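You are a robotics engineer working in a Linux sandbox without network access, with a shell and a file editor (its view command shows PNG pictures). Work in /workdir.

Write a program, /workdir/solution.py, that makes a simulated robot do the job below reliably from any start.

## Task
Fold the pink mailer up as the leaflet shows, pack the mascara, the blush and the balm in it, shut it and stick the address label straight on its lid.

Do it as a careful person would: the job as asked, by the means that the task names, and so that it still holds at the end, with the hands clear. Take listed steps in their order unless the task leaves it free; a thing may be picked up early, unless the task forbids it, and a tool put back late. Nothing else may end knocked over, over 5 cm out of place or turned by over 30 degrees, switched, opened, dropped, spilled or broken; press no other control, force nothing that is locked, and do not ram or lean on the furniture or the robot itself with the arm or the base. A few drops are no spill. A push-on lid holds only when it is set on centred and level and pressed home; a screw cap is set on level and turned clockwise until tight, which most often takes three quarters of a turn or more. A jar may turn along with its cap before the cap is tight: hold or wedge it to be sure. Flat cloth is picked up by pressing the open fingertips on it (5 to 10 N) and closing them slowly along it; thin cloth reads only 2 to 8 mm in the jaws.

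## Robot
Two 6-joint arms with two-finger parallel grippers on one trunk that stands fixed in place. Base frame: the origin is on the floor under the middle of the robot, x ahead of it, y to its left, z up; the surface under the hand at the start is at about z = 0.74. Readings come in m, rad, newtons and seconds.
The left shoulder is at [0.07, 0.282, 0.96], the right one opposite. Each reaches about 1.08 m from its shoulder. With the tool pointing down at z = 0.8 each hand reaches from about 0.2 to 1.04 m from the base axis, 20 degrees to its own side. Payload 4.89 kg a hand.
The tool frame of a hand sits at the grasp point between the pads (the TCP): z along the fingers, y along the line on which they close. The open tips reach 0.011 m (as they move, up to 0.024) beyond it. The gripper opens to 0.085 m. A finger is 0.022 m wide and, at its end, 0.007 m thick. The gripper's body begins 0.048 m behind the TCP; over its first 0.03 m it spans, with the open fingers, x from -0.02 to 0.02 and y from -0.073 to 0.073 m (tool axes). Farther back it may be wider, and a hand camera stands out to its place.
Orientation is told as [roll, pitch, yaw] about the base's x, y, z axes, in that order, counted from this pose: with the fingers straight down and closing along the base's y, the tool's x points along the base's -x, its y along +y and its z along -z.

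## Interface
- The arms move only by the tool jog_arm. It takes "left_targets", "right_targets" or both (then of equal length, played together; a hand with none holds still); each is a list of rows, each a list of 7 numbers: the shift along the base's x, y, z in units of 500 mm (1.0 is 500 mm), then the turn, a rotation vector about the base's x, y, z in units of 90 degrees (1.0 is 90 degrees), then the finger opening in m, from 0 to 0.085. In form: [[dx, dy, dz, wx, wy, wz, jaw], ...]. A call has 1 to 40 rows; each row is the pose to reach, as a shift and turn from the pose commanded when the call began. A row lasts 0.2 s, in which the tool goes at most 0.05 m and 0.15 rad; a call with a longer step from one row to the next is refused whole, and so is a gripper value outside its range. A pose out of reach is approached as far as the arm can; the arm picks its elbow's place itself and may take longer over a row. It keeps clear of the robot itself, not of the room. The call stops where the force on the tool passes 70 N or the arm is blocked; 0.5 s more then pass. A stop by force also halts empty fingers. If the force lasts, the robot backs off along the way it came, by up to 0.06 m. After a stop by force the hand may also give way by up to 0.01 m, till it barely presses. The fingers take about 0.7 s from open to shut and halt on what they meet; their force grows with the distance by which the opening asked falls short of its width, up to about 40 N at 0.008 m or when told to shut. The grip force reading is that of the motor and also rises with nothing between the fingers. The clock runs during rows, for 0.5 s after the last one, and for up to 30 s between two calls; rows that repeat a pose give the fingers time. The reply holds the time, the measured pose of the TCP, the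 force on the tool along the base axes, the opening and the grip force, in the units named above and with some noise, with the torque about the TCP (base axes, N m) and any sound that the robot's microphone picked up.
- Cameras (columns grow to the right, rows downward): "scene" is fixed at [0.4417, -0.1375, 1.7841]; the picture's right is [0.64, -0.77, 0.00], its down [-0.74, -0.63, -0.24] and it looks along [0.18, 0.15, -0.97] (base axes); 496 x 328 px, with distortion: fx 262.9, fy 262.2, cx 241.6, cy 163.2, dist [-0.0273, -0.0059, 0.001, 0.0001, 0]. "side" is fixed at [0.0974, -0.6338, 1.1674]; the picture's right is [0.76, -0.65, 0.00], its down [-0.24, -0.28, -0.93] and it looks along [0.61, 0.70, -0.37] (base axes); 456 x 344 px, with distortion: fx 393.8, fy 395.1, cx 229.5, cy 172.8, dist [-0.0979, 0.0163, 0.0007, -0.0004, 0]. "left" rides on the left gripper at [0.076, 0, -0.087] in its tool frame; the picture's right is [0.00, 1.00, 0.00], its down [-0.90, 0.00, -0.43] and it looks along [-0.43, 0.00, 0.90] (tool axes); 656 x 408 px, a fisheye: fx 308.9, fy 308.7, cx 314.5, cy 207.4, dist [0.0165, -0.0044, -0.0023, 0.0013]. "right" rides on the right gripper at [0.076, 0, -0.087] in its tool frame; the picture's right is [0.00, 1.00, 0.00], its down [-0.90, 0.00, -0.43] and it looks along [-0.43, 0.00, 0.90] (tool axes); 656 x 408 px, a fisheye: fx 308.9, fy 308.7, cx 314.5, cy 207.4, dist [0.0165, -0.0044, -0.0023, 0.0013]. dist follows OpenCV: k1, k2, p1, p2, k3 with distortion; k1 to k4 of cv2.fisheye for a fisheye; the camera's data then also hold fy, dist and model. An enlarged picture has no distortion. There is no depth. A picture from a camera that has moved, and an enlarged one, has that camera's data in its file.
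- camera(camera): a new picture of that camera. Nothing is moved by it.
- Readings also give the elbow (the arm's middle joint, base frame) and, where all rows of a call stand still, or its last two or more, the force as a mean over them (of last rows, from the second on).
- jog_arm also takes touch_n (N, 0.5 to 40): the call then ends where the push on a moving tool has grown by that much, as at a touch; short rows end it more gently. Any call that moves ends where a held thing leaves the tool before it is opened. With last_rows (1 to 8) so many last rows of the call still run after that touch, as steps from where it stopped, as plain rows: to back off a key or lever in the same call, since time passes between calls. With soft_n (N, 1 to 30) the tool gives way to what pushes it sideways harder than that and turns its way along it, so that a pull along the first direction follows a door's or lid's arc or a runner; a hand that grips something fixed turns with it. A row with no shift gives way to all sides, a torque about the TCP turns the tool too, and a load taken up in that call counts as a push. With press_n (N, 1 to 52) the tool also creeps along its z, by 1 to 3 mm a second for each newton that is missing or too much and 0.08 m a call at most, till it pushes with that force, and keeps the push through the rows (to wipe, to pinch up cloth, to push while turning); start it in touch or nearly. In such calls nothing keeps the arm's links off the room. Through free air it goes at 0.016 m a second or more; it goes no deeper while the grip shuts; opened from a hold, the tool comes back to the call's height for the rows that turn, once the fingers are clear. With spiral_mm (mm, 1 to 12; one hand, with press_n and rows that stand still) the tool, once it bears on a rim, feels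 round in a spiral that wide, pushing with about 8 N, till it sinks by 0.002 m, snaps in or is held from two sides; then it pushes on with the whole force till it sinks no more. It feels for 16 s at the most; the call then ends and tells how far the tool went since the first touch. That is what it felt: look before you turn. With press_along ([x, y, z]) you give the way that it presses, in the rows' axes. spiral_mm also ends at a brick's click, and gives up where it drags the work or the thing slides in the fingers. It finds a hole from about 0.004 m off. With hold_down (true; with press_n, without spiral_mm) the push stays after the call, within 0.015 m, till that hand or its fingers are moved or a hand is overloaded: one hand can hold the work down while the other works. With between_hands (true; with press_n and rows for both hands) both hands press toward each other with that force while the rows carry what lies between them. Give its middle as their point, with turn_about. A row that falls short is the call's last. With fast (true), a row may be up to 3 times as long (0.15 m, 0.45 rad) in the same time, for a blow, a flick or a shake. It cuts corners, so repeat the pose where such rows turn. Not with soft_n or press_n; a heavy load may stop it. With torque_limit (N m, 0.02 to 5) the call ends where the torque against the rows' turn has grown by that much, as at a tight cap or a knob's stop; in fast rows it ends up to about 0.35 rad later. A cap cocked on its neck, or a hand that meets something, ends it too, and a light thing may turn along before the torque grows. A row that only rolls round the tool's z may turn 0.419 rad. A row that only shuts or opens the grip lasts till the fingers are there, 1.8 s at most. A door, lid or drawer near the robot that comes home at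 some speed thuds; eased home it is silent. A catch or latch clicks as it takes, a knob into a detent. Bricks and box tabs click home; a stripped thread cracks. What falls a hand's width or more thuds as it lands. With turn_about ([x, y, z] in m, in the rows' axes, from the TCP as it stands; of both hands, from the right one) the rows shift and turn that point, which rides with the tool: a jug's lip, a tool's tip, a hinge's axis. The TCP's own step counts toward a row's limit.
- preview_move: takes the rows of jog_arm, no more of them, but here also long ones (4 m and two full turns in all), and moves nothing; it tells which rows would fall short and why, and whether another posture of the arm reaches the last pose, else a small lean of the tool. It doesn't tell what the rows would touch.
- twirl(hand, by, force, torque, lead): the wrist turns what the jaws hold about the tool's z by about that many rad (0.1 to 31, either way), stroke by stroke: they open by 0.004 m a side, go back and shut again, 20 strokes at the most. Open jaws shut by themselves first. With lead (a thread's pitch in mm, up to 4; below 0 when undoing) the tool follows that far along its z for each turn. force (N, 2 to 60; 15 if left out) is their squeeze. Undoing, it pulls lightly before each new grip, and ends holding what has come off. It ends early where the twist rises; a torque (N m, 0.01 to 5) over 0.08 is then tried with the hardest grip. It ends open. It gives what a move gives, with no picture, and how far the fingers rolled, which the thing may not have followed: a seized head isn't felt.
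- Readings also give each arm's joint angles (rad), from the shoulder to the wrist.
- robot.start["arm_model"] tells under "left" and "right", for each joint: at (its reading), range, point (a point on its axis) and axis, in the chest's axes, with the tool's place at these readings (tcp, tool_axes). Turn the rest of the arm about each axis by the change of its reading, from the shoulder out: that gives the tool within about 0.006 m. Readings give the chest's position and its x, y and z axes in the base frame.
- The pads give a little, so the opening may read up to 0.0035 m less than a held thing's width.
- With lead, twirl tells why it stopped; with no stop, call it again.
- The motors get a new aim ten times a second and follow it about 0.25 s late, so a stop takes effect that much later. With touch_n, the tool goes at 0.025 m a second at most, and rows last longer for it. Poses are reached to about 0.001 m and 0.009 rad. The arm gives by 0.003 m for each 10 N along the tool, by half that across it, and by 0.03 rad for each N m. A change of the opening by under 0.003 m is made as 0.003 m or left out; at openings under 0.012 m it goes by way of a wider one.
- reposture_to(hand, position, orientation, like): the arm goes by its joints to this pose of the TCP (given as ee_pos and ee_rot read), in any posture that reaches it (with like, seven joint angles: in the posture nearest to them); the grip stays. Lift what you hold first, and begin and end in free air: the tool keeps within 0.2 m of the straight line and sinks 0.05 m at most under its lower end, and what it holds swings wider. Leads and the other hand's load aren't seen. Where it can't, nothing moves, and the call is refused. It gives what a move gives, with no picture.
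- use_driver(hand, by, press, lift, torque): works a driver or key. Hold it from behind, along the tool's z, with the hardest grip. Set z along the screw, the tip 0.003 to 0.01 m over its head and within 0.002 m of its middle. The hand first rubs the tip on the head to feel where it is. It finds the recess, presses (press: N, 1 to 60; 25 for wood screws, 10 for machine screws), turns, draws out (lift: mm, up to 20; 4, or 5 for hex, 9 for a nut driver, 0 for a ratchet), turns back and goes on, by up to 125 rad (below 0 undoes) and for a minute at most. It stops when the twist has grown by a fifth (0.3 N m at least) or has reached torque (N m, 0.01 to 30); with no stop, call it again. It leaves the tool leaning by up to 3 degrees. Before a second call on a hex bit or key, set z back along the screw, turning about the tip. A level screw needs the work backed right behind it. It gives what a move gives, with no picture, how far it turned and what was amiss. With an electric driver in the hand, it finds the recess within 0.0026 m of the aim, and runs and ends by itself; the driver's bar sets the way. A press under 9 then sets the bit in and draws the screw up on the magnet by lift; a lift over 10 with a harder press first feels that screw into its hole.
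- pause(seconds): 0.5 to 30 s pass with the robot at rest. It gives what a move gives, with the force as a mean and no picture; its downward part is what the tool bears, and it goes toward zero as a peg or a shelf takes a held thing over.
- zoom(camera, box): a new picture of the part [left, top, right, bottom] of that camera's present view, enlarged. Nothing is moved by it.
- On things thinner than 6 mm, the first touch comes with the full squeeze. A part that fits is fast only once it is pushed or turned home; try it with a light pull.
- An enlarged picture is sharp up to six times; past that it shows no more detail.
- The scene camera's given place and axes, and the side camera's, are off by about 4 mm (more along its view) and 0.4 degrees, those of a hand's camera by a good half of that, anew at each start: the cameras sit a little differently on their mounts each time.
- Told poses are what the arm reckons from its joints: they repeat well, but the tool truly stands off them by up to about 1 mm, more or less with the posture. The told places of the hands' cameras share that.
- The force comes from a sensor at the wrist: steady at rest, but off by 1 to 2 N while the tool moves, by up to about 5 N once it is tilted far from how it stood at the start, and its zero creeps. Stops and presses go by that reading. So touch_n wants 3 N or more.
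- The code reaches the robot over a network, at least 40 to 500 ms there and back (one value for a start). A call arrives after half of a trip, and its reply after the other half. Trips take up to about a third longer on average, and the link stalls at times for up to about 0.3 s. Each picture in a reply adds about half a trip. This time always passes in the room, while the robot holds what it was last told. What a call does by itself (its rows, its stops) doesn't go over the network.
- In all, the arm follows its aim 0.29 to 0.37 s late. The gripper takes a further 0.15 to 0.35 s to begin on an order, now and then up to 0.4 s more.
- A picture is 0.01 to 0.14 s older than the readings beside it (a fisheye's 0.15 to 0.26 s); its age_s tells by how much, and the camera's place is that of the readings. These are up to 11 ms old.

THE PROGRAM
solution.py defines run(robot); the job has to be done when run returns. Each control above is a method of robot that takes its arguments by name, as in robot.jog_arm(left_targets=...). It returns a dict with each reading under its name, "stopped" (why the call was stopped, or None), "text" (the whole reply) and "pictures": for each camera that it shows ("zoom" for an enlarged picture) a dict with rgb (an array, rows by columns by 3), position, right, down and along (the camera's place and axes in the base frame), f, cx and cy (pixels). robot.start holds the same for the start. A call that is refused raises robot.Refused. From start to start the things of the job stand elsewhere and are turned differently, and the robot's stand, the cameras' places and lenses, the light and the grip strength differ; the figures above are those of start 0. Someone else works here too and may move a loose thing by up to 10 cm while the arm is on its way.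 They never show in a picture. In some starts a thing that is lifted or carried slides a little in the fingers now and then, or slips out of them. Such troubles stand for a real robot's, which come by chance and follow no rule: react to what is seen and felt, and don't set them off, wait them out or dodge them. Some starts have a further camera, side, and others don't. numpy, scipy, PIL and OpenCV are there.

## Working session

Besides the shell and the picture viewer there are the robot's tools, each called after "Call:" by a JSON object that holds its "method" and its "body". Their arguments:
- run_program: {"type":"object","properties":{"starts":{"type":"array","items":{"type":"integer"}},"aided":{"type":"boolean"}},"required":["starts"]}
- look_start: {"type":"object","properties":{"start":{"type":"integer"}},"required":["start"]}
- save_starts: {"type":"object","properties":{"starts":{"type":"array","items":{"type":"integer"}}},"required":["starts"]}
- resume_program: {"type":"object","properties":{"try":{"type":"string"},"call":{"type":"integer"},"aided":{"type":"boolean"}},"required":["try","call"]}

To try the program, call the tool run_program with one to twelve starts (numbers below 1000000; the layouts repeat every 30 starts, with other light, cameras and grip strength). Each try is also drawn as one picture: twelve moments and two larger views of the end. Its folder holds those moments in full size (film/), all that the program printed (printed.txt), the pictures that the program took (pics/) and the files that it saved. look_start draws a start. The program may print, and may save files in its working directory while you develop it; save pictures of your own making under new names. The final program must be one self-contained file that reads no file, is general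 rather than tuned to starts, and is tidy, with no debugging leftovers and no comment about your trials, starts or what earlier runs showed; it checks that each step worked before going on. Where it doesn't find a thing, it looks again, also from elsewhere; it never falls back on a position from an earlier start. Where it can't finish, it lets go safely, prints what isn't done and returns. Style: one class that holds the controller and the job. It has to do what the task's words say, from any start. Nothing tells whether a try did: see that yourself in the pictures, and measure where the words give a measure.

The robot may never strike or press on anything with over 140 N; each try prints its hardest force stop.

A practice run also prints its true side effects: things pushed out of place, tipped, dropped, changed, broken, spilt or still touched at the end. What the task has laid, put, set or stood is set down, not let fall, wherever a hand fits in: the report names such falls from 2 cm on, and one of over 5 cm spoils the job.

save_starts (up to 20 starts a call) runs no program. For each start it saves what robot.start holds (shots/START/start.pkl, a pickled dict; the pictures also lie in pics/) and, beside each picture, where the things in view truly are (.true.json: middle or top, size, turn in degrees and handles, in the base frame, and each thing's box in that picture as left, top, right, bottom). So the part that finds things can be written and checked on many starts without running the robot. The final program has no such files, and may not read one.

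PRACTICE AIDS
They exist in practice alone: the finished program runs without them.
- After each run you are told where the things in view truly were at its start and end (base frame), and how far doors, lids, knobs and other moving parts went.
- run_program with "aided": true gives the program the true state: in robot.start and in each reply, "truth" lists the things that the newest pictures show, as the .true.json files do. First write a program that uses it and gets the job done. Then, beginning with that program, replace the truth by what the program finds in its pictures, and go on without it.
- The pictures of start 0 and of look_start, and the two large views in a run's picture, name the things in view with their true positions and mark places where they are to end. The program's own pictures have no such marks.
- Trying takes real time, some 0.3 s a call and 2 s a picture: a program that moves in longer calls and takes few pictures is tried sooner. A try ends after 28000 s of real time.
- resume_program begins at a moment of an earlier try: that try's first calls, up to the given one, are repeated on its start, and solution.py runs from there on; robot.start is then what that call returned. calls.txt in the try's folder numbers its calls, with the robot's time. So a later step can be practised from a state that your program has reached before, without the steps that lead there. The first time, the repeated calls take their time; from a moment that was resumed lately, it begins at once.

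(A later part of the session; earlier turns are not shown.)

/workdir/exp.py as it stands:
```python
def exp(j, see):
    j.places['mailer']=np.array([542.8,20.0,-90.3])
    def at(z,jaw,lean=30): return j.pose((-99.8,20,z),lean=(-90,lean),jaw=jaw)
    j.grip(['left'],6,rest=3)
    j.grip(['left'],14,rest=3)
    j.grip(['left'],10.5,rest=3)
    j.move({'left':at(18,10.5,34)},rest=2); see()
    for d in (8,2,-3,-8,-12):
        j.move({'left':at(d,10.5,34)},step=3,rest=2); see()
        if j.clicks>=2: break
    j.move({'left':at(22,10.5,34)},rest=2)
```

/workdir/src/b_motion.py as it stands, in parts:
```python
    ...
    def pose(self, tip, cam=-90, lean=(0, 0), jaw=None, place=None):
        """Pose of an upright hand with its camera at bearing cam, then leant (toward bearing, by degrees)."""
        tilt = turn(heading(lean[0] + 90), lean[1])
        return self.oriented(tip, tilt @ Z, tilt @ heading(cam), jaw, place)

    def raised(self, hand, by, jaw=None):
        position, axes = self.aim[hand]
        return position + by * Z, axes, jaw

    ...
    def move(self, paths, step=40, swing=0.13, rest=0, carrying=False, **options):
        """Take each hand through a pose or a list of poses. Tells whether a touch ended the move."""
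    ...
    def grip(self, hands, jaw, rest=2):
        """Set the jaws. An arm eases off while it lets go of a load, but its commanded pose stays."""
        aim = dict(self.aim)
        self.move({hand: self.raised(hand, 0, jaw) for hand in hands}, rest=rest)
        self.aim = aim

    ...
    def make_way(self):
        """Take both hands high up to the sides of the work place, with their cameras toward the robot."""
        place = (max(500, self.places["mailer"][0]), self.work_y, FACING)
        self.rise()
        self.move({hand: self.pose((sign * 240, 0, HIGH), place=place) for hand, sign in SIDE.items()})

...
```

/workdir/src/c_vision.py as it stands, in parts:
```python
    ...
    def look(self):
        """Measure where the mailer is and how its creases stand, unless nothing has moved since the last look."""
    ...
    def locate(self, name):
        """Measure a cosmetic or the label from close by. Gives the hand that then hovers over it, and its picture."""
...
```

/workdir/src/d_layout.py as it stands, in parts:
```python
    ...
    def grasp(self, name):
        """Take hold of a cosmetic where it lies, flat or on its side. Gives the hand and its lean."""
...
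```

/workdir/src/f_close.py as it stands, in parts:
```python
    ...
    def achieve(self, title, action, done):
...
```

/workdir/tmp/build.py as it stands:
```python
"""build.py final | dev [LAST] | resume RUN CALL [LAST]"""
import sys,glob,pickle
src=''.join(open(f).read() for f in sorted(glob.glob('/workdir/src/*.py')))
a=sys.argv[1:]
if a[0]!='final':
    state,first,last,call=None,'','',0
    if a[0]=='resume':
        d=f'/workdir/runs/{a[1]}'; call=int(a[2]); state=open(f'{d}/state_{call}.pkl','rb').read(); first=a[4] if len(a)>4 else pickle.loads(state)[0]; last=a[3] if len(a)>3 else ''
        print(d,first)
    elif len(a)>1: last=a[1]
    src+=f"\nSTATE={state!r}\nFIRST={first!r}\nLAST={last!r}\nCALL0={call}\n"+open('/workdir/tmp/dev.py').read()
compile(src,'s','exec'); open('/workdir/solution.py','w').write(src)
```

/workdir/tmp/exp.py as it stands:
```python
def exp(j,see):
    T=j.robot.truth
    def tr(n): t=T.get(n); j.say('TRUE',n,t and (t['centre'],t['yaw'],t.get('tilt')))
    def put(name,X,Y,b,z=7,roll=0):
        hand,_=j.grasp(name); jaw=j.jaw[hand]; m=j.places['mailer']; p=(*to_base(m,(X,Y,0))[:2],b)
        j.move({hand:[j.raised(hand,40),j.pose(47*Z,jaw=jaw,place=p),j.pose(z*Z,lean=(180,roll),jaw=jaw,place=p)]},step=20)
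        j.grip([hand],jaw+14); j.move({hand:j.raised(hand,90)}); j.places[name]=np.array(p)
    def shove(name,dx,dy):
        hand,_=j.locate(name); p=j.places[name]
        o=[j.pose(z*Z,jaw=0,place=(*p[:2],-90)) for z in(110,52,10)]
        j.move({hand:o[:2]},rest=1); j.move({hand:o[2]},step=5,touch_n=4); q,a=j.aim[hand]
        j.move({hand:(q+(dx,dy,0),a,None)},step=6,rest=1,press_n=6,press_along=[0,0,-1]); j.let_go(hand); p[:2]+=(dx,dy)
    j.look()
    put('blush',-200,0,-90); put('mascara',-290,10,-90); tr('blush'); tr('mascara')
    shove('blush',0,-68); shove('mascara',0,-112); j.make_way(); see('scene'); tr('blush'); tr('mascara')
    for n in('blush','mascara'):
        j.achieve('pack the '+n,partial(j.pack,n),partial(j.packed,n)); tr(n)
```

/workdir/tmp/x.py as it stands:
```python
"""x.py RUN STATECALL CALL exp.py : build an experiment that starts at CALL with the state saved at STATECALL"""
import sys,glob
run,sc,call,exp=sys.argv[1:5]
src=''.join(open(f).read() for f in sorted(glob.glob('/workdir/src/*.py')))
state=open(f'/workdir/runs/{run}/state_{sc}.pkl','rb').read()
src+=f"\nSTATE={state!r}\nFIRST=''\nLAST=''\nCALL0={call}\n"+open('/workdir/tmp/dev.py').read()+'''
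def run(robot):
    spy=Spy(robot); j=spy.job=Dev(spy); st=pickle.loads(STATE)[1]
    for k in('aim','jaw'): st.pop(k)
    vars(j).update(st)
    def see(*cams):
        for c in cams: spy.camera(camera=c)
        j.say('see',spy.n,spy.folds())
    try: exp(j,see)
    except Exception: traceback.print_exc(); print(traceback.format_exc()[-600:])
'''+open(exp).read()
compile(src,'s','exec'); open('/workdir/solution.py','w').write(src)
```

```bash
cd /workdir && sed -n '/STEP pack the blush/,$p' runs/076_start22/log.txt | sed 's/ lid=.*//' | cut -c1-190 | grep -v 'spot\|measure \|look share\|make_way\|view_mailer'
```

```text
## STEP pack the blush call 289
291 jog_arm t=643 locate:571<locate:1320 L[-136,-39,105] F[-1,0,1] w85.3 g0 | M639,16,-90
## locate blush [639.7 152.9 -89.9] err 0.7,0.9,0.1
## fits blush False 336
293 jog_arm t=645 drag_free:698<approach:720 L[-137,2,52] F[-1,0,0] w0.0 g20 | M639,16,-90
294 jog_arm t=647 drag_free:699<approach:720 L[-137,2,20] F[-1,0,1] w0.0 g20 STOP stopped in row 9 (left hand): the force on the tool changed by as much as was asked; the commanded pose now 
295 jog_arm t=650 drag_free:701<approach:720 L[-137,-42,19] F[-1,2,5] w0.0 g15 | M638,15,-90
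296 jog_arm t=651 let_go:272<drag_free:704 L[-137,-44,62] F[0,0,0] w0.0 g20 | M638,15,-90
299 jog_arm t=657 locate:571<locate:1320 L[-137,-84,106] F[0,0,1] w85.3 g0 | M638,15,-90
## locate blush [595.2 152.7 -89.9] err 0.2,0.7,0.1
## fits blush False 360
301 jog_arm t=660 drag_free:698<approach:720 L[-137,-43,52] F[-1,0,0] w0.0 g20 | M638,15,-90
302 jog_arm t=662 drag_free:699<approach:720 L[-137,-43,20] F[-1,0,1] w0.0 g15 STOP stopped in row 9 (left hand): the force on the tool changed by as much as was asked; the commanded pose no
303 jog_arm t=664 drag_free:701<approach:720 L[-148,-86,19] F[-1,3,4] w0.0 g15 | M638,15,-90
304 jog_arm t=666 let_go:272<drag_free:704 L[-148,-87,62] F[-1,-1,-1] w0.0 g20 | M638,15,-90
307 jog_arm t=672 locate:571<locate:1320 L[-148,-126,105] F[-1,0,1] w85.3 g0 | M638,15,-90
## locate blush [552.8 164.3 -90. ] err 0.8,0.3,-0.0
## fits blush True 309
309 jog_arm t=674 grasp:729<pack:1082 L[-148,-85,27] F[-1,-1,1] w60.3 g0 | M638,15,-90
310 jog_arm t=676 grasp:730<pack:1082 L[-148,-85,7] F[-1,-1,1] w60.3 g0 | M638,15,-90
311 jog_arm t=677 grasp:733<pack:1082 L[-148,-85,7] F[-1,-1,0] w43.5 g8 | M638,15,-90
313 jog_arm t=681 pack:1089 L[-4,8,40] F[0,0,1] w43.5 g8 | M638,15,-90
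314 jog_arm t=684 set_down:746<pack:1091 L[-4,9,14] F[-1,0,0] w43.5 g8 STOP stopped in row 3 (left hand): the force on the tool changed by as much as was asked; the commanded pose now li | M
315 jog_arm t=685 grip:260<set_down:747 L[-4,9,14] F[0,0,0] w48.9 g0 | M638,15,-90
316 jog_arm t=688 pack:1093 L[-189,-39,150] F[0,0,0] w48.9 g0 | M638,15,-90
## TRUE blush ([0.646, 0.02, 0.751], 180.0, 0)
## STEP pack the mascara call 320
322 jog_arm t=700 locate:571<locate:1320 L[-183,-28,106] F[0,0,0] w84.8 g0 | M638,15,-90
## locate mascara [648.3 198.6 -90.7] err 0.3,0.6,-0.7
## fits mascara True 0
324 jog_arm t=702 grasp:729<pack:1082 L[-184,11,26] F[0,0,0] w48.0 g0 | M638,15,-90
325 jog_arm t=703 grasp:730<pack:1082 L[-184,11,6] F[0,0,0] w48.0 g0 | M638,15,-90
326 jog_arm t=705 grasp:733<pack:1082 L[-184,11,6] F[0,-1,0] w31.6 g7 | M638,15,-90
328 jog_arm t=709 pack:1089 L[-55,4,40] F[-1,0,0] w31.6 g7 | M638,15,-90
329 jog_arm t=711 set_down:746<pack:1091 L[-55,5,18] F[0,1,0] w31.6 g6 STOP stopped in row 3 (left hand): the force on the tool changed by as much as was asked; the commanded pose now li | M
330 jog_arm t=713 grip:260<set_down:747 L[-55,4,20] F[0,0,0] w37.2 g0 | M639,13,-90
331 jog_arm t=715 pack:1093 L[-190,-40,151] F[1,1,-1] w37.2 g0 | M639,13,-90
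## TRUE mascara ([0.642, 0.071, 0.752], -179.0, 0)
```

```bash
cd /workdir && python3 - <<'E'
s=open('tmp/exp.py').read()
s=s[:s.index("    j.look()")]+'''    j.look()
    put('mascara',-230,90,0,z=48,roll=66); j.make_way(); see('scene','left'); tr('mascara')
    put('blush',-290,270,-90); shove('blush',70,0); j.make_way(); see('scene','left'); tr('blush')
    for n in('blush','mascara'):
        j.achieve('pack the '+n,partial(j.pack,n),partial(j.packed,n)); tr(n)
'''
s=s.replace("j.pose(47*Z,jaw=jaw,place=p)","j.pose(60*Z,jaw=jaw,place=p)")
open('tmp/exp.py','w').write(s)
E
python3 tmp/x.py 074_start22 243 243 tmp/exp.py
```

```text
(no output)
```

Call:
{"method": "resume_program", "body": {"try": "074_start22", "call": 243, "aided": true}}

```text
start 22: the program ran to its end; ended at 620 s after 35 calls; force stops 0; side effects: mascara was let fall 4 cm into its place; picture: runs/077_start22/film.png
truly, at the start (base frame, m): pink mailer middle [0.75, 0.125, 0.741], turned 126.0 degrees; mascara middle [0.831, 0.341, 0.749], turned -161.0 degrees; pink mailer inside top [0.747, 0.123, 0.743], turned 126.0 degrees; blush middle [0.7, 0.403, 0.748], turned 153.0 degrees; balm middle [0.666, -0.162, 0.748], turned -19.0 degrees; address label middle [0.719, -0.381, 0.815], turned -94.0 degrees; pink mailer right inner wall middle [0.632, 0.291, 0.741], turned to 0.0 degrees (shut 90.0, open 0.0); pink mailer right wall top middle [0.652, 0.264, 0.741], turned to 0.0 degrees (shut 90.0, open 0.0); label feeder middle [0.754, -0.384, 0.777], turned -94.0 degrees; pink mailer right outer wall middle [0.672, 0.235, 0.741], turned to 0.0 degrees (shut 90.0, open 0.0); pink mailer right back ear middle [0.602, 0.176, 0.741], turned to 0.0 degrees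 (shut 90.0, open 0.0); pink mailer left lid wing middle [0.666, -0.076, 0.741], turned to 0.0 degrees (shut 90.0, open 0.0); pink mailer right front ear middle [0.751, 0.282, 0.741], turned to -0.0 degrees (shut 90.0, open 0.0); pink mailer right lid wing middle [0.532, 0.111, 0.741], turned to 0.0 degrees (shut 90.0, open 0.0); pink mailer tuck flap middle [0.529, -0.033, 0.741], turned to -0.0 degrees (shut 90.0, open 0.0); pink mailer left back ear middle [0.75, -0.032, 0.741], turned to 0.0 degrees (shut 90.0, open 0.0)
truly, at the end (base frame, m): pink mailer middle [0.639, 0.02, 0.741], turned -90.0 degrees; mascara middle [0.738, 0.25, 0.749], turned -89.0 degrees; pink mailer inside top [0.643, 0.02, 0.743], turned -90.0 degrees; blush middle [0.971, 0.309, 0.748], turned 180.0 degrees; balm middle [0.6, -0.3, 0.748], turned -19.0 degrees; address label middle [0.719, -0.381, 0.815], turned -94.0 degrees; pink mailer right lid wing middle [0.725, -0.096, 0.86], turned to 0.1 degrees (shut 90.0, open 0.0); pink mailer tuck flap middle [0.732, 0.02, 0.935], turned to 65.7 degrees (shut 90.0, open 0.0); pink mailer right wall top middle [0.638, -0.08, 0.805], turned to 86.6 degrees (shut 90.0, open 0.0); pink mailer right outer wall middle [0.638, -0.084, 0.773], turned to 89.6 degrees (shut 90.0, open 0.0); pink mailer right inner wall middle [0.638, -0.077, 0.774], turned to 92.7 degrees (shut 90.0, open 0.0); pink mailer left lid wing middle [0.72, 0.134, 0.863], turned to 16.5 degrees (shut 90.0, open 0.0); pink mailer lid middle [0.725, 0.02, 0.859], turned to -23.9 degrees (shut 90.0, open 0.0); label feeder middle [0.754, -0.384, 0.777], turned -94.0 degrees; pink mailer back wall middle [0.7, 0.02, 0.773], turned to 89.5 degrees (shut 90.0, open 0.0);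 pink mailer front wall middle [0.577, 0.02, 0.773], turned to 89.3 degrees (shut 90.0, open 0.0)
truly, parts that move: pink mailer right inner wall turns from 90 (shut) to 0 (open) degrees: 0 at the start, 0 to 92.7 on the way, 92.7 at the end; pink mailer right wall top turns from 90 (shut) to 0 (open) degrees: 0 at the start, 0 to 86.6 on the way, 86.6 at the end; pink mailer right outer wall turns from 90 (shut) to 0 (open) degrees: 0 at the start, 0 to 89.6 on the way, 89.6 at the end; pink mailer right back ear turns from 90 (shut) to 0 (open) degrees: 0 at the start, 0 to 0 on the way, 0 at the end; pink mailer left lid wing turns from 90 (shut) to 0 (open) degrees: 0 at the start, 0 to 16.5 on the way, 16.5 at the end; pink mailer right front ear turns from 90 (shut) to 0 (open) degrees: -0 at the start, -0 to 89.5 on the way, 89.5 at the end; pink mailer right lid wing turns from 90 (shut) to 0 (open) degrees: 0 at the start, 0 to 0.1 on the way, 0.1 at the end; pink mailer tuck flap turns from 90 (shut) to 0 (open) degrees: -0 at the start, -0 to 65.7 on the way, 65.7 at the end
Traceback (most recent call last):
  File "solution.py", line 1361, in run
    try: exp(j,see)
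         ~~~^^^^^^^
  File "solution.py", line 1377, in exp
    put('blush',-290,270,-90); shove('blush',70,0); j.make_way(); see('scene','left'); tr('blush')
                               ~~~~~^^^^^^^^^^^^^^
  File "solution.py", line 1374, in shove
    j.move({hand:(q+(dx,dy,0),a,None)},step=6,rest=1,press_n=6,press_along=[0,0,-1]); j.let_go(hand); p[:2]+=(dx,dy)
                                                                                      ~~~~~~~~^^^^^^
  File "solution.py", line 272, in let_go
    self.move({hand: self.raised(hand, 45)}, rest=1)
    ~~~~~~~~~^^^^^^^^^^^^^^^^^^^^^^^^^^^^^^^^^^^^^^^
  File "solution.py", line 237, in move
    raise RuntimeError("a pose was out of reach")
RuntimeError: a pose was out of reach
 tr('blush')
                               ~~~~~^^^^^^^^^^^^^^
  File "solution.py", line 1374, in shove
    j.move({hand:(q+(dx,dy,0),a,None)},step=6,rest=1,press_n=6,press_along=[0,0,-1]); j.let_go(hand); p[:2]+=(dx,dy)
                                                                                      ~~~~~~~~^^^^^^
  File "solution.py", line 272, in let_go
    self.move({hand: self.raised(hand, 45)}, rest=1)
    ~~~~~~~~~^^^^^^^^^^^^^^^^^^^^^^^^^^^^^^^^^^^^^^^
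  File "solution.py", line 237, in move
    raise RuntimeError("a pose was out of reach")
RuntimeError: a pose was out of reach
```

```bash
cd /workdir && sed -n '/## see/,$p' runs/077_start22/log.txt | cut -d'|' -f1 | cut -c1-170 | grep -v 'look share\|make_way\|view_mailer' | grep '##\|drag\|pack\|out of' | grep -v '## see'
```

```text
## TRUE mascara ([0.738, 0.25, 0.749], -89.0, 0)
## spot blush [ 696.  404. -120.] 0.9
## measure blush [ 4.3 -0.4  3.1] 1.0
## locate blush [ 700.3  403.6 -116.9] err 0.3,0.6,0.1
## fits blush True 233
## spot blush [ 696.  404. -120.] 0.89
## measure blush [ 5.  -0.4  3. ] 0.96
## spot blush [908. 308. -90.] 0.92
## measure blush [ 1.6  1.8 -0.5] 1.0
## locate blush [909.6 309.8 -90.5] err 0.6,0.8,-0.5
277 jog_arm t=619 shove:1374<exp:1377 L[-289,338,17] F[0,-3,6] w0.0 g15 left hand out of reach, approached as far as the arm can: row 12 (row 12: joint 3 at its end (1 is
278 jog_arm t=620 let_go:272<shove:1374 L[-290,338,25] F[0,0,0] w0.0 g20 left hand out of reach, approached as far as the arm can: row 1 (row 1: joint 3 at its end (1 is 
```

```bash
cd /workdir && python3 - <<'E'
s=open('tmp/exp.py').read()
s=s[:s.index("    j.look()")]+'''    j.look()
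    put('blush',-270,80,0); j.locate('blush'); p=(*j.places['blush'][:2],-90)
    P=lambda z,l,w: j.pose(z*Z,lean=(-90,l),jaw=w,place=p)
    j.move({'left':[P(100,-28,82),P(12,-28,82)]}); j.move({'left':P(12,-28,63)},rest=3)
    j.move({'left':[P(70,-28,63),P(70,62,63)]})
    j.move({'left':P(50,62,63)},rest=1); j.grip(['left'],80); j.move({'left':[P(130,62,80),P(200,0,80)]}); j.make_way(); see('scene','left'); tr('blush')
    hand,_=j.grasp('mascara'); p=(930,300,-60)
    j.move({hand:[j.raised(hand,40),j.pose(47*Z,jaw=29,place=p),j.pose(7*Z,jaw=29,place=p)]},step=20); j.grip([hand],45); j.move({hand:j.raised(hand,60)})
    o=[j.pose((0,y,z),lean=(-90,25),jaw=0,place=(930,300,-90)) for y,z in((0,60),(0,20.5),(70,20.5),(60,70))]
    j.move({hand:o[:2]},step=10,rest=1); j.move({hand:o[2:]},step=6); j.make_way(); see('scene','left'); tr('mascara')
    for n in('blush','mascara'):
        j.achieve('pack the '+n,partial(j.pack,n),partial(j.packed,n)); tr(n)
'''
open('tmp/exp.py','w').write(s)
E
python3 tmp/x.py 074_start22 243 243 tmp/exp.py
```

```text
(no output)
```

Call:
{"method": "resume_program", "body": {"try": "074_start22", "call": 243, "aided": true}}

```text
start 22: the program ran to its end; ended at 761 s after 108 calls; force stops 0; side effects: none; picture: runs/078_start22/film.png
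truly, at the start (base frame, m): pink mailer middle [0.75, 0.125, 0.741], turned 126.0 degrees; mascara middle [0.831, 0.341, 0.749], turned -161.0 degrees; pink mailer inside top [0.747, 0.123, 0.743], turned 126.0 degrees; blush middle [0.7, 0.403, 0.748], turned 153.0 degrees; balm middle [0.666, -0.162, 0.748], turned -19.0 degrees; address label middle [0.719, -0.381, 0.815], turned -94.0 degrees; pink mailer right inner wall middle [0.632, 0.291, 0.741], turned to 0.0 degrees (shut 90.0, open 0.0); pink mailer right wall top middle [0.652, 0.264, 0.741], turned to 0.0 degrees (shut 90.0, open 0.0); label feeder middle [0.754, -0.384, 0.777], turned -94.0 degrees; pink mailer right outer wall middle [0.672, 0.235, 0.741], turned to 0.0 degrees (shut 90.0, open 0.0); pink mailer right back ear middle [0.602, 0.176, 0.741], turned to 0.0 degrees (shut 90.0, open 0.0); pink mailer left lid wing middle [0.666, -0.076, 0.741], turned to 0.0 degrees (shut 90.0, open 0.0); pink mailer right front ear middle [0.751, 0.282, 0.741], turned to -0.0 degrees (shut 90.0, open 0.0); pink mailer right lid wing middle [0.532, 0.111, 0.741], turned to 0.0 degrees (shut 90.0, open 0.0); pink mailer tuck flap middle [0.529, -0.033, 0.741], turned to -0.0 degrees (shut 90.0, open 0.0); pink mailer left back ear middle [0.75, -0.032, 0.741], turned to 0.0 degrees (shut 90.0, open 0.0)
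truly, at the end (base frame, m): pink mailer middle [0.639, 0.019, 0.741], turned -90.0 degrees; mascara middle [0.642, 0.075, 0.752], turned -180.0 degrees; pink mailer inside top [0.643, 0.019, 0.743], turned -90.0 degrees; blush middle [0.646, 0.023, 0.765], turned 0.0 degrees; balm middle [0.6, -0.3, 0.748], turned -19.0 degrees; address label middle [0.719, -0.381, 0.815], turned -94.0 degrees; pink mailer tuck flap middle [0.731, 0.019, 0.935], turned to 65.6 degrees (shut 90.0, open 0.0); pink mailer left lid wing middle [0.72, 0.134, 0.863], turned to 16.5 degrees (shut 90.0, open 0.0); pink mailer right lid wing middle [0.726, -0.096, 0.86], turned to 0.1 degrees (shut 90.0, open 0.0); pink mailer lid middle [0.725, 0.019, 0.859], turned to -23.8 degrees (shut 90.0, open 0.0); pink mailer left wall top middle [0.639, 0.119, 0.805], turned to 86.3 degrees (shut 90.0, open 0.0); pink mailer right wall top middle [0.638, -0.081, 0.805], turned to 86.6 degrees (shut 90.0, open 0.0); pink mailer left inner wall middle [0.639, 0.116, 0.774], turned to 93.0 degrees (shut 90.0, open 0.0); pink mailer right inner wall middle [0.638, -0.077, 0.774], turned to 92.7 degrees (shut 90.0, open 0.0); pink mailer left outer wall middle [0.639, 0.123, 0.773], turned to 89.6 degrees (shut 90.0, open 0.0); pink mailer right outer wall middle [0.638, -0.084, 0.773], turned to 89.6 degrees (shut 90.0, open 0.0)
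truly, parts that move: pink mailer right inner wall turns from 90 (shut) to 0 (open) degrees: 0 at the start, 0 to 92.7 on the way, 92.7 at the end; pink mailer right wall top turns from 90 (shut) to 0 (open) degrees: 0 at the start, 0 to 86.6 on the way, 86.6 at the end; pink mailer right outer wall turns from 90 (shut) to 0 (open) degrees: 0 at the start, 0 to 89.6 on the way, 89.6 at the end; pink mailer right back ear turns from 90 (shut) to 0 (open) degrees: 0 at the start, 0 to 89.5 on the way, 89.5 at the end; pink mailer left lid wing turns from 90 (shut) to 0 (open) degrees: 0 at the start, 0 to 16.5 on the way, 16.5 at the end; pink mailer right front ear turns from 90 (shut) to 0 (open) degrees: -0 at the start, -0 to 89.5 on the way, 89.5 at the end; pink mailer right lid wing turns from 90 (shut) to 0 (open) degrees: 0 at the start, 0 to 0.1 on the way, 0.1 at the end; pink mailer tuck flap turns from 90 (shut) to 0 (open) degrees: -0 at the start, -0 to 65.7 on the way, 65.6 at the end
```

```bash
cd /workdir && sed -n '/## see/,$p' runs/078_start22/log.txt | cut -d'|' -f1 | cut -c1-170 | grep -v 'look share\|make_way\|view_mailer' | grep '##\|drag\|pack\|out of' | grep -v '## see'
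```

```text
## TRUE blush ([0.721, 0.289, 0.762], -90.0, 90)
## spot mascara [828. 340. -70.] 0.8
## measure mascara [ 3.1  2.2 -1. ] 0.98
## locate mascara [831.1 342.2 -71. ] err 0.1,1.2,0.0
## fits mascara True 86
## spot mascara [828. 340. -70.] 0.75
## measure mascara [ 3.4  2.6 -0.9] 0.95
## TRUE mascara ([0.996, 0.299, 0.749], -150.0, 0)
## STEP pack the blush call 289
## spot blush [720. 276. -30.] 0.37
## spot blush [ 724.  300. -180.] 0.59
## spot blush [728. 284. -10.] 0.66
## measure blush [ 1.1  0.5 -6.5] 0.17
## spot blush [ 724.  288. -180.] 0.85
## measure blush [  6.2  -1.3 -12.6] 0.49
## locate blush [ 730.2  286.7 -192.6] err 9.2,-2.3,-12.6
## fits blush True 0
305 jog_arm t=671 grasp:729<pack:1082 L[-265,90,27] F[-1,0,0] w60.1 g0 
306 jog_arm t=672 grasp:730<pack:1082 L[-266,91,7] F[0,0,0] w60.1 g0 
307 jog_arm t=674 grasp:733<pack:1082 L[-266,90,7] F[0,0,0] w40.7 g0 
308 jog_arm t=676 grasp:733<pack:1082 L[-266,91,6] F[0,0,0] w16.8 g9 
309 jog_arm t=682 pack:1089 L[-3,8,40] F[-1,0,0] w16.8 g9 
310 jog_arm t=684 set_down:746<pack:1091 L[-3,8,10] F[0,0,0] w16.8 g9 
312 jog_arm t=689 pack:1093 L[-189,-40,150] F[0,0,0] w22.0 g0 
## TRUE blush ([0.646, 0.024, 0.765], 0.0, 90)
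## STEP pack the mascara call 316
## spot mascara [988. 304. -70.] 0.79
## measure mascara [ 6.9 -5.3  9.7] 0.95
## spot mascara [988. 296. -60.] 0.87
## measure mascara [ 8.5  3.9 -0.5] 0.94
## locate mascara [996.5 299.9 -60.5] err 0.5,0.9,-0.5
## fits mascara False 0
324 jog_arm t=710 drag_free:698<approach:720 L[-282,357,52] F[-2,-1,0] w0.0 g20 
325 jog_arm t=712 drag_free:699<approach:720 L[-281,357,21] F[-1,-1,1] w0.0 g20 STOP stopped in row 9 (left hand): the force on the tool changed by as much as was asked; 
326 jog_arm t=715 drag_free:701<approach:720 L[-281,313,21] F[-1,3,6] w0.0 g15 
327 jog_arm t=716 let_go:272<drag_free:704 L[-281,312,62] F[-1,0,-1] w0.0 g20 
## spot mascara [944. 296. -60.] 0.83
## measure mascara [ 6.9  4.1 -0.5] 0.92
## locate mascara [950.9 300.1 -60.5] err -0.1,1.1,-0.5
## fits mascara False 0
332 jog_arm t=726 drag_free:698<approach:720 L[-281,311,52] F[-1,0,0] w0.0 g20 
333 jog_arm t=728 drag_free:699<approach:720 L[-281,311,21] F[-2,0,2] w0.0 g20 STOP stopped in row 9 (left hand): the force on the tool changed by as much as was asked; t
334 jog_arm t=731 drag_free:701<approach:720 L[-281,268,20] F[-1,3,5] w0.0 g14 
335 jog_arm t=732 let_go:272<drag_free:704 L[-281,267,62] F[-1,0,-1] w0.0 g20 
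## spot mascara [904. 300. -60.] 0.79
## measure mascara [ 2.6  0.5 -0.5] 0.94
## locate mascara [906.6 300.5 -60.5] err 0.6,1.5,-0.5
## fits mascara True 0
340 jog_arm t=741 grasp:729<pack:1082 L[-281,267,27] F[0,0,0] w48.0 g0 
341 jog_arm t=743 grasp:730<pack:1082 L[-281,267,7] F[-1,0,0] w48.0 g0 
342 jog_arm t=744 grasp:733<pack:1082 L[-281,267,7] F[-1,0,0] w31.6 g7 
## spot mascara [904. 300. -60.] 0.78
## measure mascara [ 2.2  1.6 -0.1] 0.93
344 jog_arm t=749 pack:1089 L[-55,3,40] F[0,0,0] w31.6 g7 
345 jog_arm t=752 set_down:746<pack:1091 L[-54,4,15] F[0,0,0] w31.6 g7 STOP stopped in row 3 (left hand): the force on the tool changed by as much as was asked; the comma
347 jog_arm t=756 pack:1093 L[-190,-40,150] F[0,0,0] w37.2 g0 
## TRUE mascara ([0.642, 0.075, 0.752], -180.0, 0)
```

```bash
cd /workdir && python3 tmp/build.py final && awk 'length>120{print FILENAME":"FNR": "length": "$0}' src/*.py; python3 -m pyflakes solution.py 2>&1 | head; python3 - <<'E'
import re
s=open('/workdir/solution.py').read()
for n in set(re.findall(r'^([A-Z_]+) =',s,re.M))|set(re.findall(r'def (\w+)',s)):
    if len(re.findall(r'\b'+n+r'\b',s))<2: print('unused',n)
import ast
for c in ast.walk(ast.parse(s)):
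    if isinstance(c,ast.ClassDef): print([f.name for f in c.body if isinstance(f,ast.FunctionDef) and not ast.get_docstring(f)])
E
wc -l solution.py
```

```text
src/e_fold.py:70: 124:         self.move({"left": [self.pose((x, behind, 240 * sin(start) + z), jaw=0) for x, z in ((-190, 90), (0, 90), (0, 0))]})
src/f_close.py:199: 122:                    partial(self.folded, EAR_REST, f"{hand} front ear", f"{hand} back ear")) for hand in ("right", "left")]
src/f_close.py:208: 125:             ("shut the lid", self.shut_lid, partial(self.folded, 80, "lid", "tuck flap", "left lid wing", "right lid wing")),
python3.13: No module named pyflakes
unused __init__
['__init__', 'measured', 'width', 'fingertip', 'raised', 'targets', 'let_go', 'picture', 'project', 'sample', 'filled', 'mean_over', 'mailer_faces', 'measure', 'folded', 'survey', 'feeder', 'set_down', 'make_room', 'fold_back_wall', 'locked', 'push_lid_pose', 'achieve', 'run']
1269 solution.py
```

```bash
cd /workdir && wc -l src/*.py solution.py && cat src/a_head.py src/b_motion.py
```

```text
   158 src/a_head.py
   145 src/b_motion.py
   314 src/c_vision.py
   183 src/d_layout.py
   231 src/e_fold.py
   238 src/f_close.py
  1269 solution.py
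  2538 total
"""Fold a mailer box, pack three cosmetics in it, shut it and stick the address label on its lid.

Lengths are in mm and angles in degrees. A place is (x, y, bearing) on the table, in the base frame.
Points of a thing are given in its own frame, with z counted from the table top. The mailer's frame
sits in the middle of its base, with X to its right and Y toward its lid.
"""
import re
from contextlib import suppress
from functools import partial

import cv2
import numpy as np
from scipy.ndimage import binary_opening
from scipy.optimize import least_squares
from scipy.spatial import cKDTree
from scipy.spatial.transform import Rotation

X, Y, Z = np.eye(3)
DOWN = np.diag([-1.0, 1.0, -1.0])
SIDE = {"left": -1, "right": 1}
OTHER = {"left": "right", "right": "left"}
OUTWARD = {"left": 180, "right": 0}

TABLE_TOP = 740
FACING = -90  # bearing of a thing whose front faces the robot
HIGH = 290  # fingertips at this height clear the upright lid
WORK_Y = range(20, 111, 10)  # the mailer is worked on as far from the wall as the label feeder allows
FRONT_DEPTH = 100  # with the base this far behind the table's edge, the front wall juts out
SIDES_DEPTH = 18  # with the base here, the front corners of both side flaps jut out
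LOCK_DEPTH = 85  # with the base here, the box cannot tip over the table's edge
EARS_X = 475  # nearer than this, an arm that reaches for a front ear meets the robot
PACK_X = 640  # far enough out for the hands to lean toward the robot
FAR = np.array([945, 480])  # beyond this x or y, an upright hand nears the end of its reach or the wall
STROKE = 60  # how far two hands can turn the flat mailer in one go
GRIP_HEIGHT = 7
EAR_REST = 55
FLAP_REST = 18
ROLL_LEAN = 34  # leant so far, a hand that pinches a side wall reaches its top with the palm
HANDOVER = 37  # the arms that pinch the wings can follow the lid this far
GIVE = 30  # a loaded arm may stand off its aim by nearly this much
TRIES = 4
PIVOT = np.array([0, 50, 0])  # middle of the flat mailer
LID_HINGE = np.array([0, 61.5, 64.7])
LID_LENGTH = 119
LID_TOP = 66

# Length, width, height, and the spot (X, Y) in the mailer; packed in this order.
ITEMS = {"blush": (66, 44, 17, (-4, 8)), "mascara": (95, 32, 18, (-55, 4)), "balm": (44, 44, 16, (54, -14))}
LABEL_SIZE = (91, 96)
LABEL_PINCH = 35  # how far in front of the label's middle the fingertips hold it
FEEDER_SIZE = (120, 118)
FEEDER_TOP = 75
FEEDER_BEHIND_LABEL = 34.5
BEARINGS = {"mailer": range(-180, 180, 5), "label": range(-150, -29, 5), "balm": [FACING]}


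def sin(degrees):
    return np.sin(np.radians(degrees))


def cos(degrees):
    return np.cos(np.radians(degrees))


def wrap(degrees, period=360):
    return (degrees + period / 2) % period - period / 2


def turn(axis, degrees):
    return Rotation.from_rotvec(np.radians(degrees) * np.asarray(axis, float)).as_matrix()


def heading(degrees):
    return np.array([cos(degrees), sin(degrees), 0])


def forward(degrees):
    """Direction tipped from straight up toward the mailer's front."""
    return np.array([0, -sin(degrees), cos(degrees)])


def to_base(place, points):
    return np.asarray(points, float) @ turn(Z, place[2]).T + [place[0], place[1], TABLE_TOP]


def to_local(place, points):
    return (np.asarray(points, float) - [place[0], place[1], TABLE_TOP]) @ turn(Z, place[2])


def outline(corners, z=0.0):
    """Points every few mm round a level polygon."""
    corners = np.array([(x, y, z) for x, y in corners])
    sides = zip(corners, np.roll(corners, -1, axis=0))
    return np.vstack([np.linspace(a, b, int(np.linalg.norm(b - a) / 4) + 1, endpoint=False) for a, b in sides])


def rectangle(size, z=0.0, y=0.0):
    return outline(np.array([(-1, -1), (1, -1), (1, 1), (-1, 1)]) * size / 2 + (0, y), z)


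def mailer_panels():
    """Name -> (parent, point on the hinge, direction away from the hinge, outline) of the flat mailer."""
    def across(half):
        return half + [(-x, y) for x, y in half[::-1]]

    def along(half):
        return half + [(x, -y) for x, y in half[::-1]]

    ear = [(99.5, 64.5), (157, 64.5), (157, 106), (133, 120), (99.5, 122)]
    wing = [(93 + w, 127 + w * w / 55) for w in np.linspace(0, 53, 8)] + [(146, 219), (93, 237)]
    tuck_corner = [(67.5 + 20 * cos(a), 281.5 + 20 * sin(a)) for a in range(0, 91, 15)]
    front = [(2, -113), (8, -116), (11, -124), (100, -124), (100, -61.5)]
    inner = [(173, 58), (234, 56), (234, 43), (237, 41), (237, 23), (234, 21)]
    panels = {
        "base": (None, 0, Y, across([(103, -61.5), (103, 61.5)])),
        "front wall": ("base", 61.5, -Y, across(front)),
        "back wall": ("base", 61.5, Y, across([(100, 61.5), (100, 125)])),
        "lid": ("back wall", 125, Y, across([(93, 125), (93, 244)])),
        "tuck flap": ("lid", 244, Y, across([(87.5, 244)] + tuck_corner)),
    }
    for side, sign in SIDE.items():
        for name, parent, hinge, corners in (
                ("front ear", "front wall", 99.5, [(x, -y) for x, y in ear]),
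                ("back ear", "back wall", 99.5, ear),
                ("lid wing", "lid", 93, wing),
                ("outer wall", "base", 103, along([(103, 63), (166.5, 63)])),
                ("wall top", f"{side} outer wall", 166.5, along([(166.5, 61), (173, 59)])),
                ("inner wall", f"{side} wall top", 173, along(inner))):
            panels[f"{side} {name}"] = (parent, hinge, sign * X, [(sign * x, y) for x, y in corners])
    return {name: (parent, hinge * away + 1.2 * Z, away, outline(corners, 1.2))
            for name, (parent, hinge, away, corners) in panels.items()}


PANELS = mailer_panels()
FLAT = np.vstack([rim for *_, rim in PANELS.values()])[::3]
# The parts of the feeder's black top that show to the left of the label, to its right and behind it.
FEEDER_RIMS = [rectangle((6, 100), y=35) - 53 * X, rectangle((6, 100), y=35) + 53 * X, rectangle((110, 34), y=71)]


class MailerJob:
    """Controller and job. A step that goes wrong raises RuntimeError; the caller looks and tries again."""

    def __init__(self, robot):
        self.robot = robot
        self.reply = robot.start
        self.aim = {hand: self.measured(hand) for hand in SIDE}
        self.jaw = {hand: min(85, self.width(hand)) for hand in SIDE}
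        self.clicks = 0
        self.mounts = {camera: np.zeros(6) for camera in ("scene", "left", "right")}
        self.places = {}
        self.folds = dict.fromkeys(PANELS, 0.0)
        self.unchecked = []
        self.last_look = (None, [])
        self.table_edge = None
        self.work_y = WORK_Y[0]
        self.twist = 0
        self.smoothed = False

    # ------------------------------------------------------------------ moving

    def measured(self, hand):
        axes = Rotation.from_euler("xyz", self.reply[f"{hand}_ee_rot"]).as_matrix() @ DOWN
        return np.array(self.reply[f"{hand}_ee_pos"]) * 1000, axes

    def width(self, hand):
        return self.reply[f"{hand}_gripper_width"] * 1000

    def load(self, hand):
        """Force with which the hand presses down."""
        return self.reply[f"{hand}_wrist_force"][2]

    @staticmethod
    def overhang(jaw):
        """How far the fingertips reach beyond the grasp point at this opening."""
        return np.interp(jaw or 0, [0, 15, 30, 50, 70, 85], [24, 24.3, 23.3, 21, 16.2, 11])

    def fingertip(self, hand):
        position, axes = self.measured(hand)
        return to_local(self.places["mailer"], position + axes[:, 2] * self.overhang(self.width(hand)))

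    def oriented(self, tip, wrist, camera, jaw=None, place=None):
        """Pose with the fingertips at tip, and the wrist and the camera in the given directions."""
        place = self.places["mailer"] if place is None else place
        camera = camera - wrist * (camera @ wrist)
        camera = camera / np.linalg.norm(camera)
        axes = turn(Z, place[2]) @ np.column_stack([camera, np.cross(camera, wrist), -wrist])
        return to_base(place, tip) - axes[:, 2] * self.overhang(jaw), axes, jaw

    def pose(self, tip, cam=-90, lean=(0, 0), jaw=None, place=None):
        """Pose of an upright hand with its camera at bearing cam, then leant (toward bearing, by degrees)."""
        tilt = turn(heading(lean[0] + 90), lean[1])
        return self.oriented(tip, tilt @ Z, tilt @ heading(cam), jaw, place)

    def raised(self, hand, by, jaw=None):
        position, axes = self.aim[hand]
        return position + by * Z, axes, jaw

    def rows(self, paths, step, swing):
        """Cut the hands' lists of poses into rows that keep in step with each other."""
        rows = {hand: [(*self.aim[hand], self.jaw[hand])] for hand in paths}
        for index in range(max(map(len, paths.values()))):
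            legs = {}
            for hand, path in paths.items():
                position, axes, jaw = path[min(index, len(path) - 1)]
                start, start_axes, start_jaw = rows[hand][-1]
                spin = Rotation.from_matrix(axes @ start_axes.T).as_rotvec()
                legs[hand] = position - start, spin, start_jaw if jaw is None else jaw
            count = int(np.ceil(max(max(np.linalg.norm(shift) / step, np.linalg.norm(spin) / swing, 1)
                                    for shift, spin, _ in legs.values())))
            for hand, (shift, spin, jaw) in legs.items():
                start, start_axes, _ = rows[hand][-1]
                rows[hand] += [(start + shift * t, Rotation.from_rotvec(spin * t).as_matrix() @ start_axes, jaw)
                               for t in np.arange(1, count + 1) / count]
        return {hand: poses[1:] for hand, poses in rows.items()}

    def targets(self, hand, rows):
        start, start_axes = self.aim[hand]
        return [[*((position - start) / 500).tolist(),
                 *(Rotation.from_matrix(axes @ start_axes.T).as_rotvec() / (np.pi / 2)).tolist(),
                 float(jaw) / 1000] for position, axes, jaw in rows]

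    def move(self, paths, step=40, swing=0.13, rest=0, carrying=False, **options):
        """Take each hand through a pose or a list of poses. Tells whether a touch ended the move."""
        paths = {hand: path if isinstance(path, list) else [path] for hand, path in paths.items()}
        rows = {hand: poses + poses[-1:] * rest for hand, poses in self.rows(paths, step, swing).items()}
        done, total = 0, max(map(len, rows.values()))
        while done < total:
            part = {hand: poses[done:done + 40] for hand, poses in rows.items()}
            targets = {f"{hand}_targets": self.targets(hand, poses) for hand, poses in part.items()}
            self.reply = self.robot.jog_arm(**targets, **options)
            self.clicks += "".join(re.findall(r"heard:.*", self.reply["text"])).count("click")
            stopped = self.reply["stopped"]
            misses = [self.settle(hand, poses[-1], stopped or "press_n" in options)
                      for hand, poses in part.items()]
            if not stopped:
                if max(misses) > GIVE:
                    raise RuntimeError("a pose was out of reach")
                done += 40
            elif "left the tool" in stopped and not carrying:
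                # Fingers that only push a flap are taken for holding it.
                done += max(1, int(re.search(r"row (\d+)", stopped).group(1)) - 1)
            elif "touch_n" in options and "changed" in stopped:
                return True
            else:
                raise RuntimeError(stopped)
        return False

    def settle(self, hand, pose, interrupted):
        """Note where the hand is aimed after a call, and tell by how much it missed the pose."""
        position, axes, self.jaw[hand] = pose
        miss = np.linalg.norm(self.measured(hand)[0] - position)
        free = np.linalg.norm(self.reply[f"{hand}_wrist_force"]) < 2.5
        adrift = interrupted or miss > GIVE or (free and miss > 1.6)
        self.aim[hand] = self.measured(hand) if adrift else (position, axes)
        return miss

    def grip(self, hands, jaw, rest=2):
        """Set the jaws. An arm eases off while it lets go of a load, but its commanded pose stays."""
        aim = dict(self.aim)
        self.move({hand: self.raised(hand, 0, jaw) for hand in hands}, rest=rest)
        self.aim = aim

    def hold_down(self, hand, x, y, lean, cam=-90):
        """Pin the card to the table with shut fingertips; the push stays on until let_go."""
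        spots = [self.pose((x, y, z), cam, lean, jaw=0) for z in (HIGH, 8 + 5.4 * sin(lean[1]))]
        self.move({hand: spots}, rest=1)
        self.move({hand: self.raised(hand, 0)}, rest=6, press_n=25, press_along=[0, 0, -1], hold_down=True)
        if self.load(hand) < 12 or not -3 < self.fingertip(hand)[2] < 11:
            raise RuntimeError("the card is not pinned to the table")

    def let_go(self, hand):
        self.move({hand: self.raised(hand, 45)}, rest=1)
        self.aim[hand] = self.measured(hand)

    def rise(self, hands=tuple(SIDE)):
        """Lift the hands straight up, clear of everything on the table."""
        gaps = {hand: TABLE_TOP + HIGH - self.aim[hand][0][2] for hand in hands}
        paths = {hand: self.raised(hand, gap) for hand, gap in gaps.items() if gap > 30}
        if paths:
            self.move(paths)

    def make_way(self):
        """Take both hands high up to the sides of the work place, with their cameras toward the robot."""
        place = (max(500, self.places["mailer"][0]), self.work_y, FACING)
        self.rise()
        self.move({hand: self.pose((sign * 240, 0, HIGH), place=place) for hand, sign in SIDE.items()})

    def back_off(self):
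        """Draw both hands out along their fingers after a mishap, the one that holds the work last."""
        for hand in sorted(SIDE, key=self.load):
            position, axes = self.aim[hand]
            if position[2] < TABLE_TOP + HIGH - 30:
                with suppress(RuntimeError, self.robot.Refused):
                    if self.width(hand) > 1.5:
                        self.grip([hand], min(85, self.width(hand) + 14))
                    self.move({hand: (position - 70 * axes[:, 2], axes, None)}, step=15, rest=1)
                self.aim[hand] = self.measured(hand)
        for hand in SIDE:
            with suppress(RuntimeError, self.robot.Refused):
                self.rise([hand])
        if "mailer" in self.places:
            with suppress(RuntimeError, self.robot.Refused):
                self.make_way()
```

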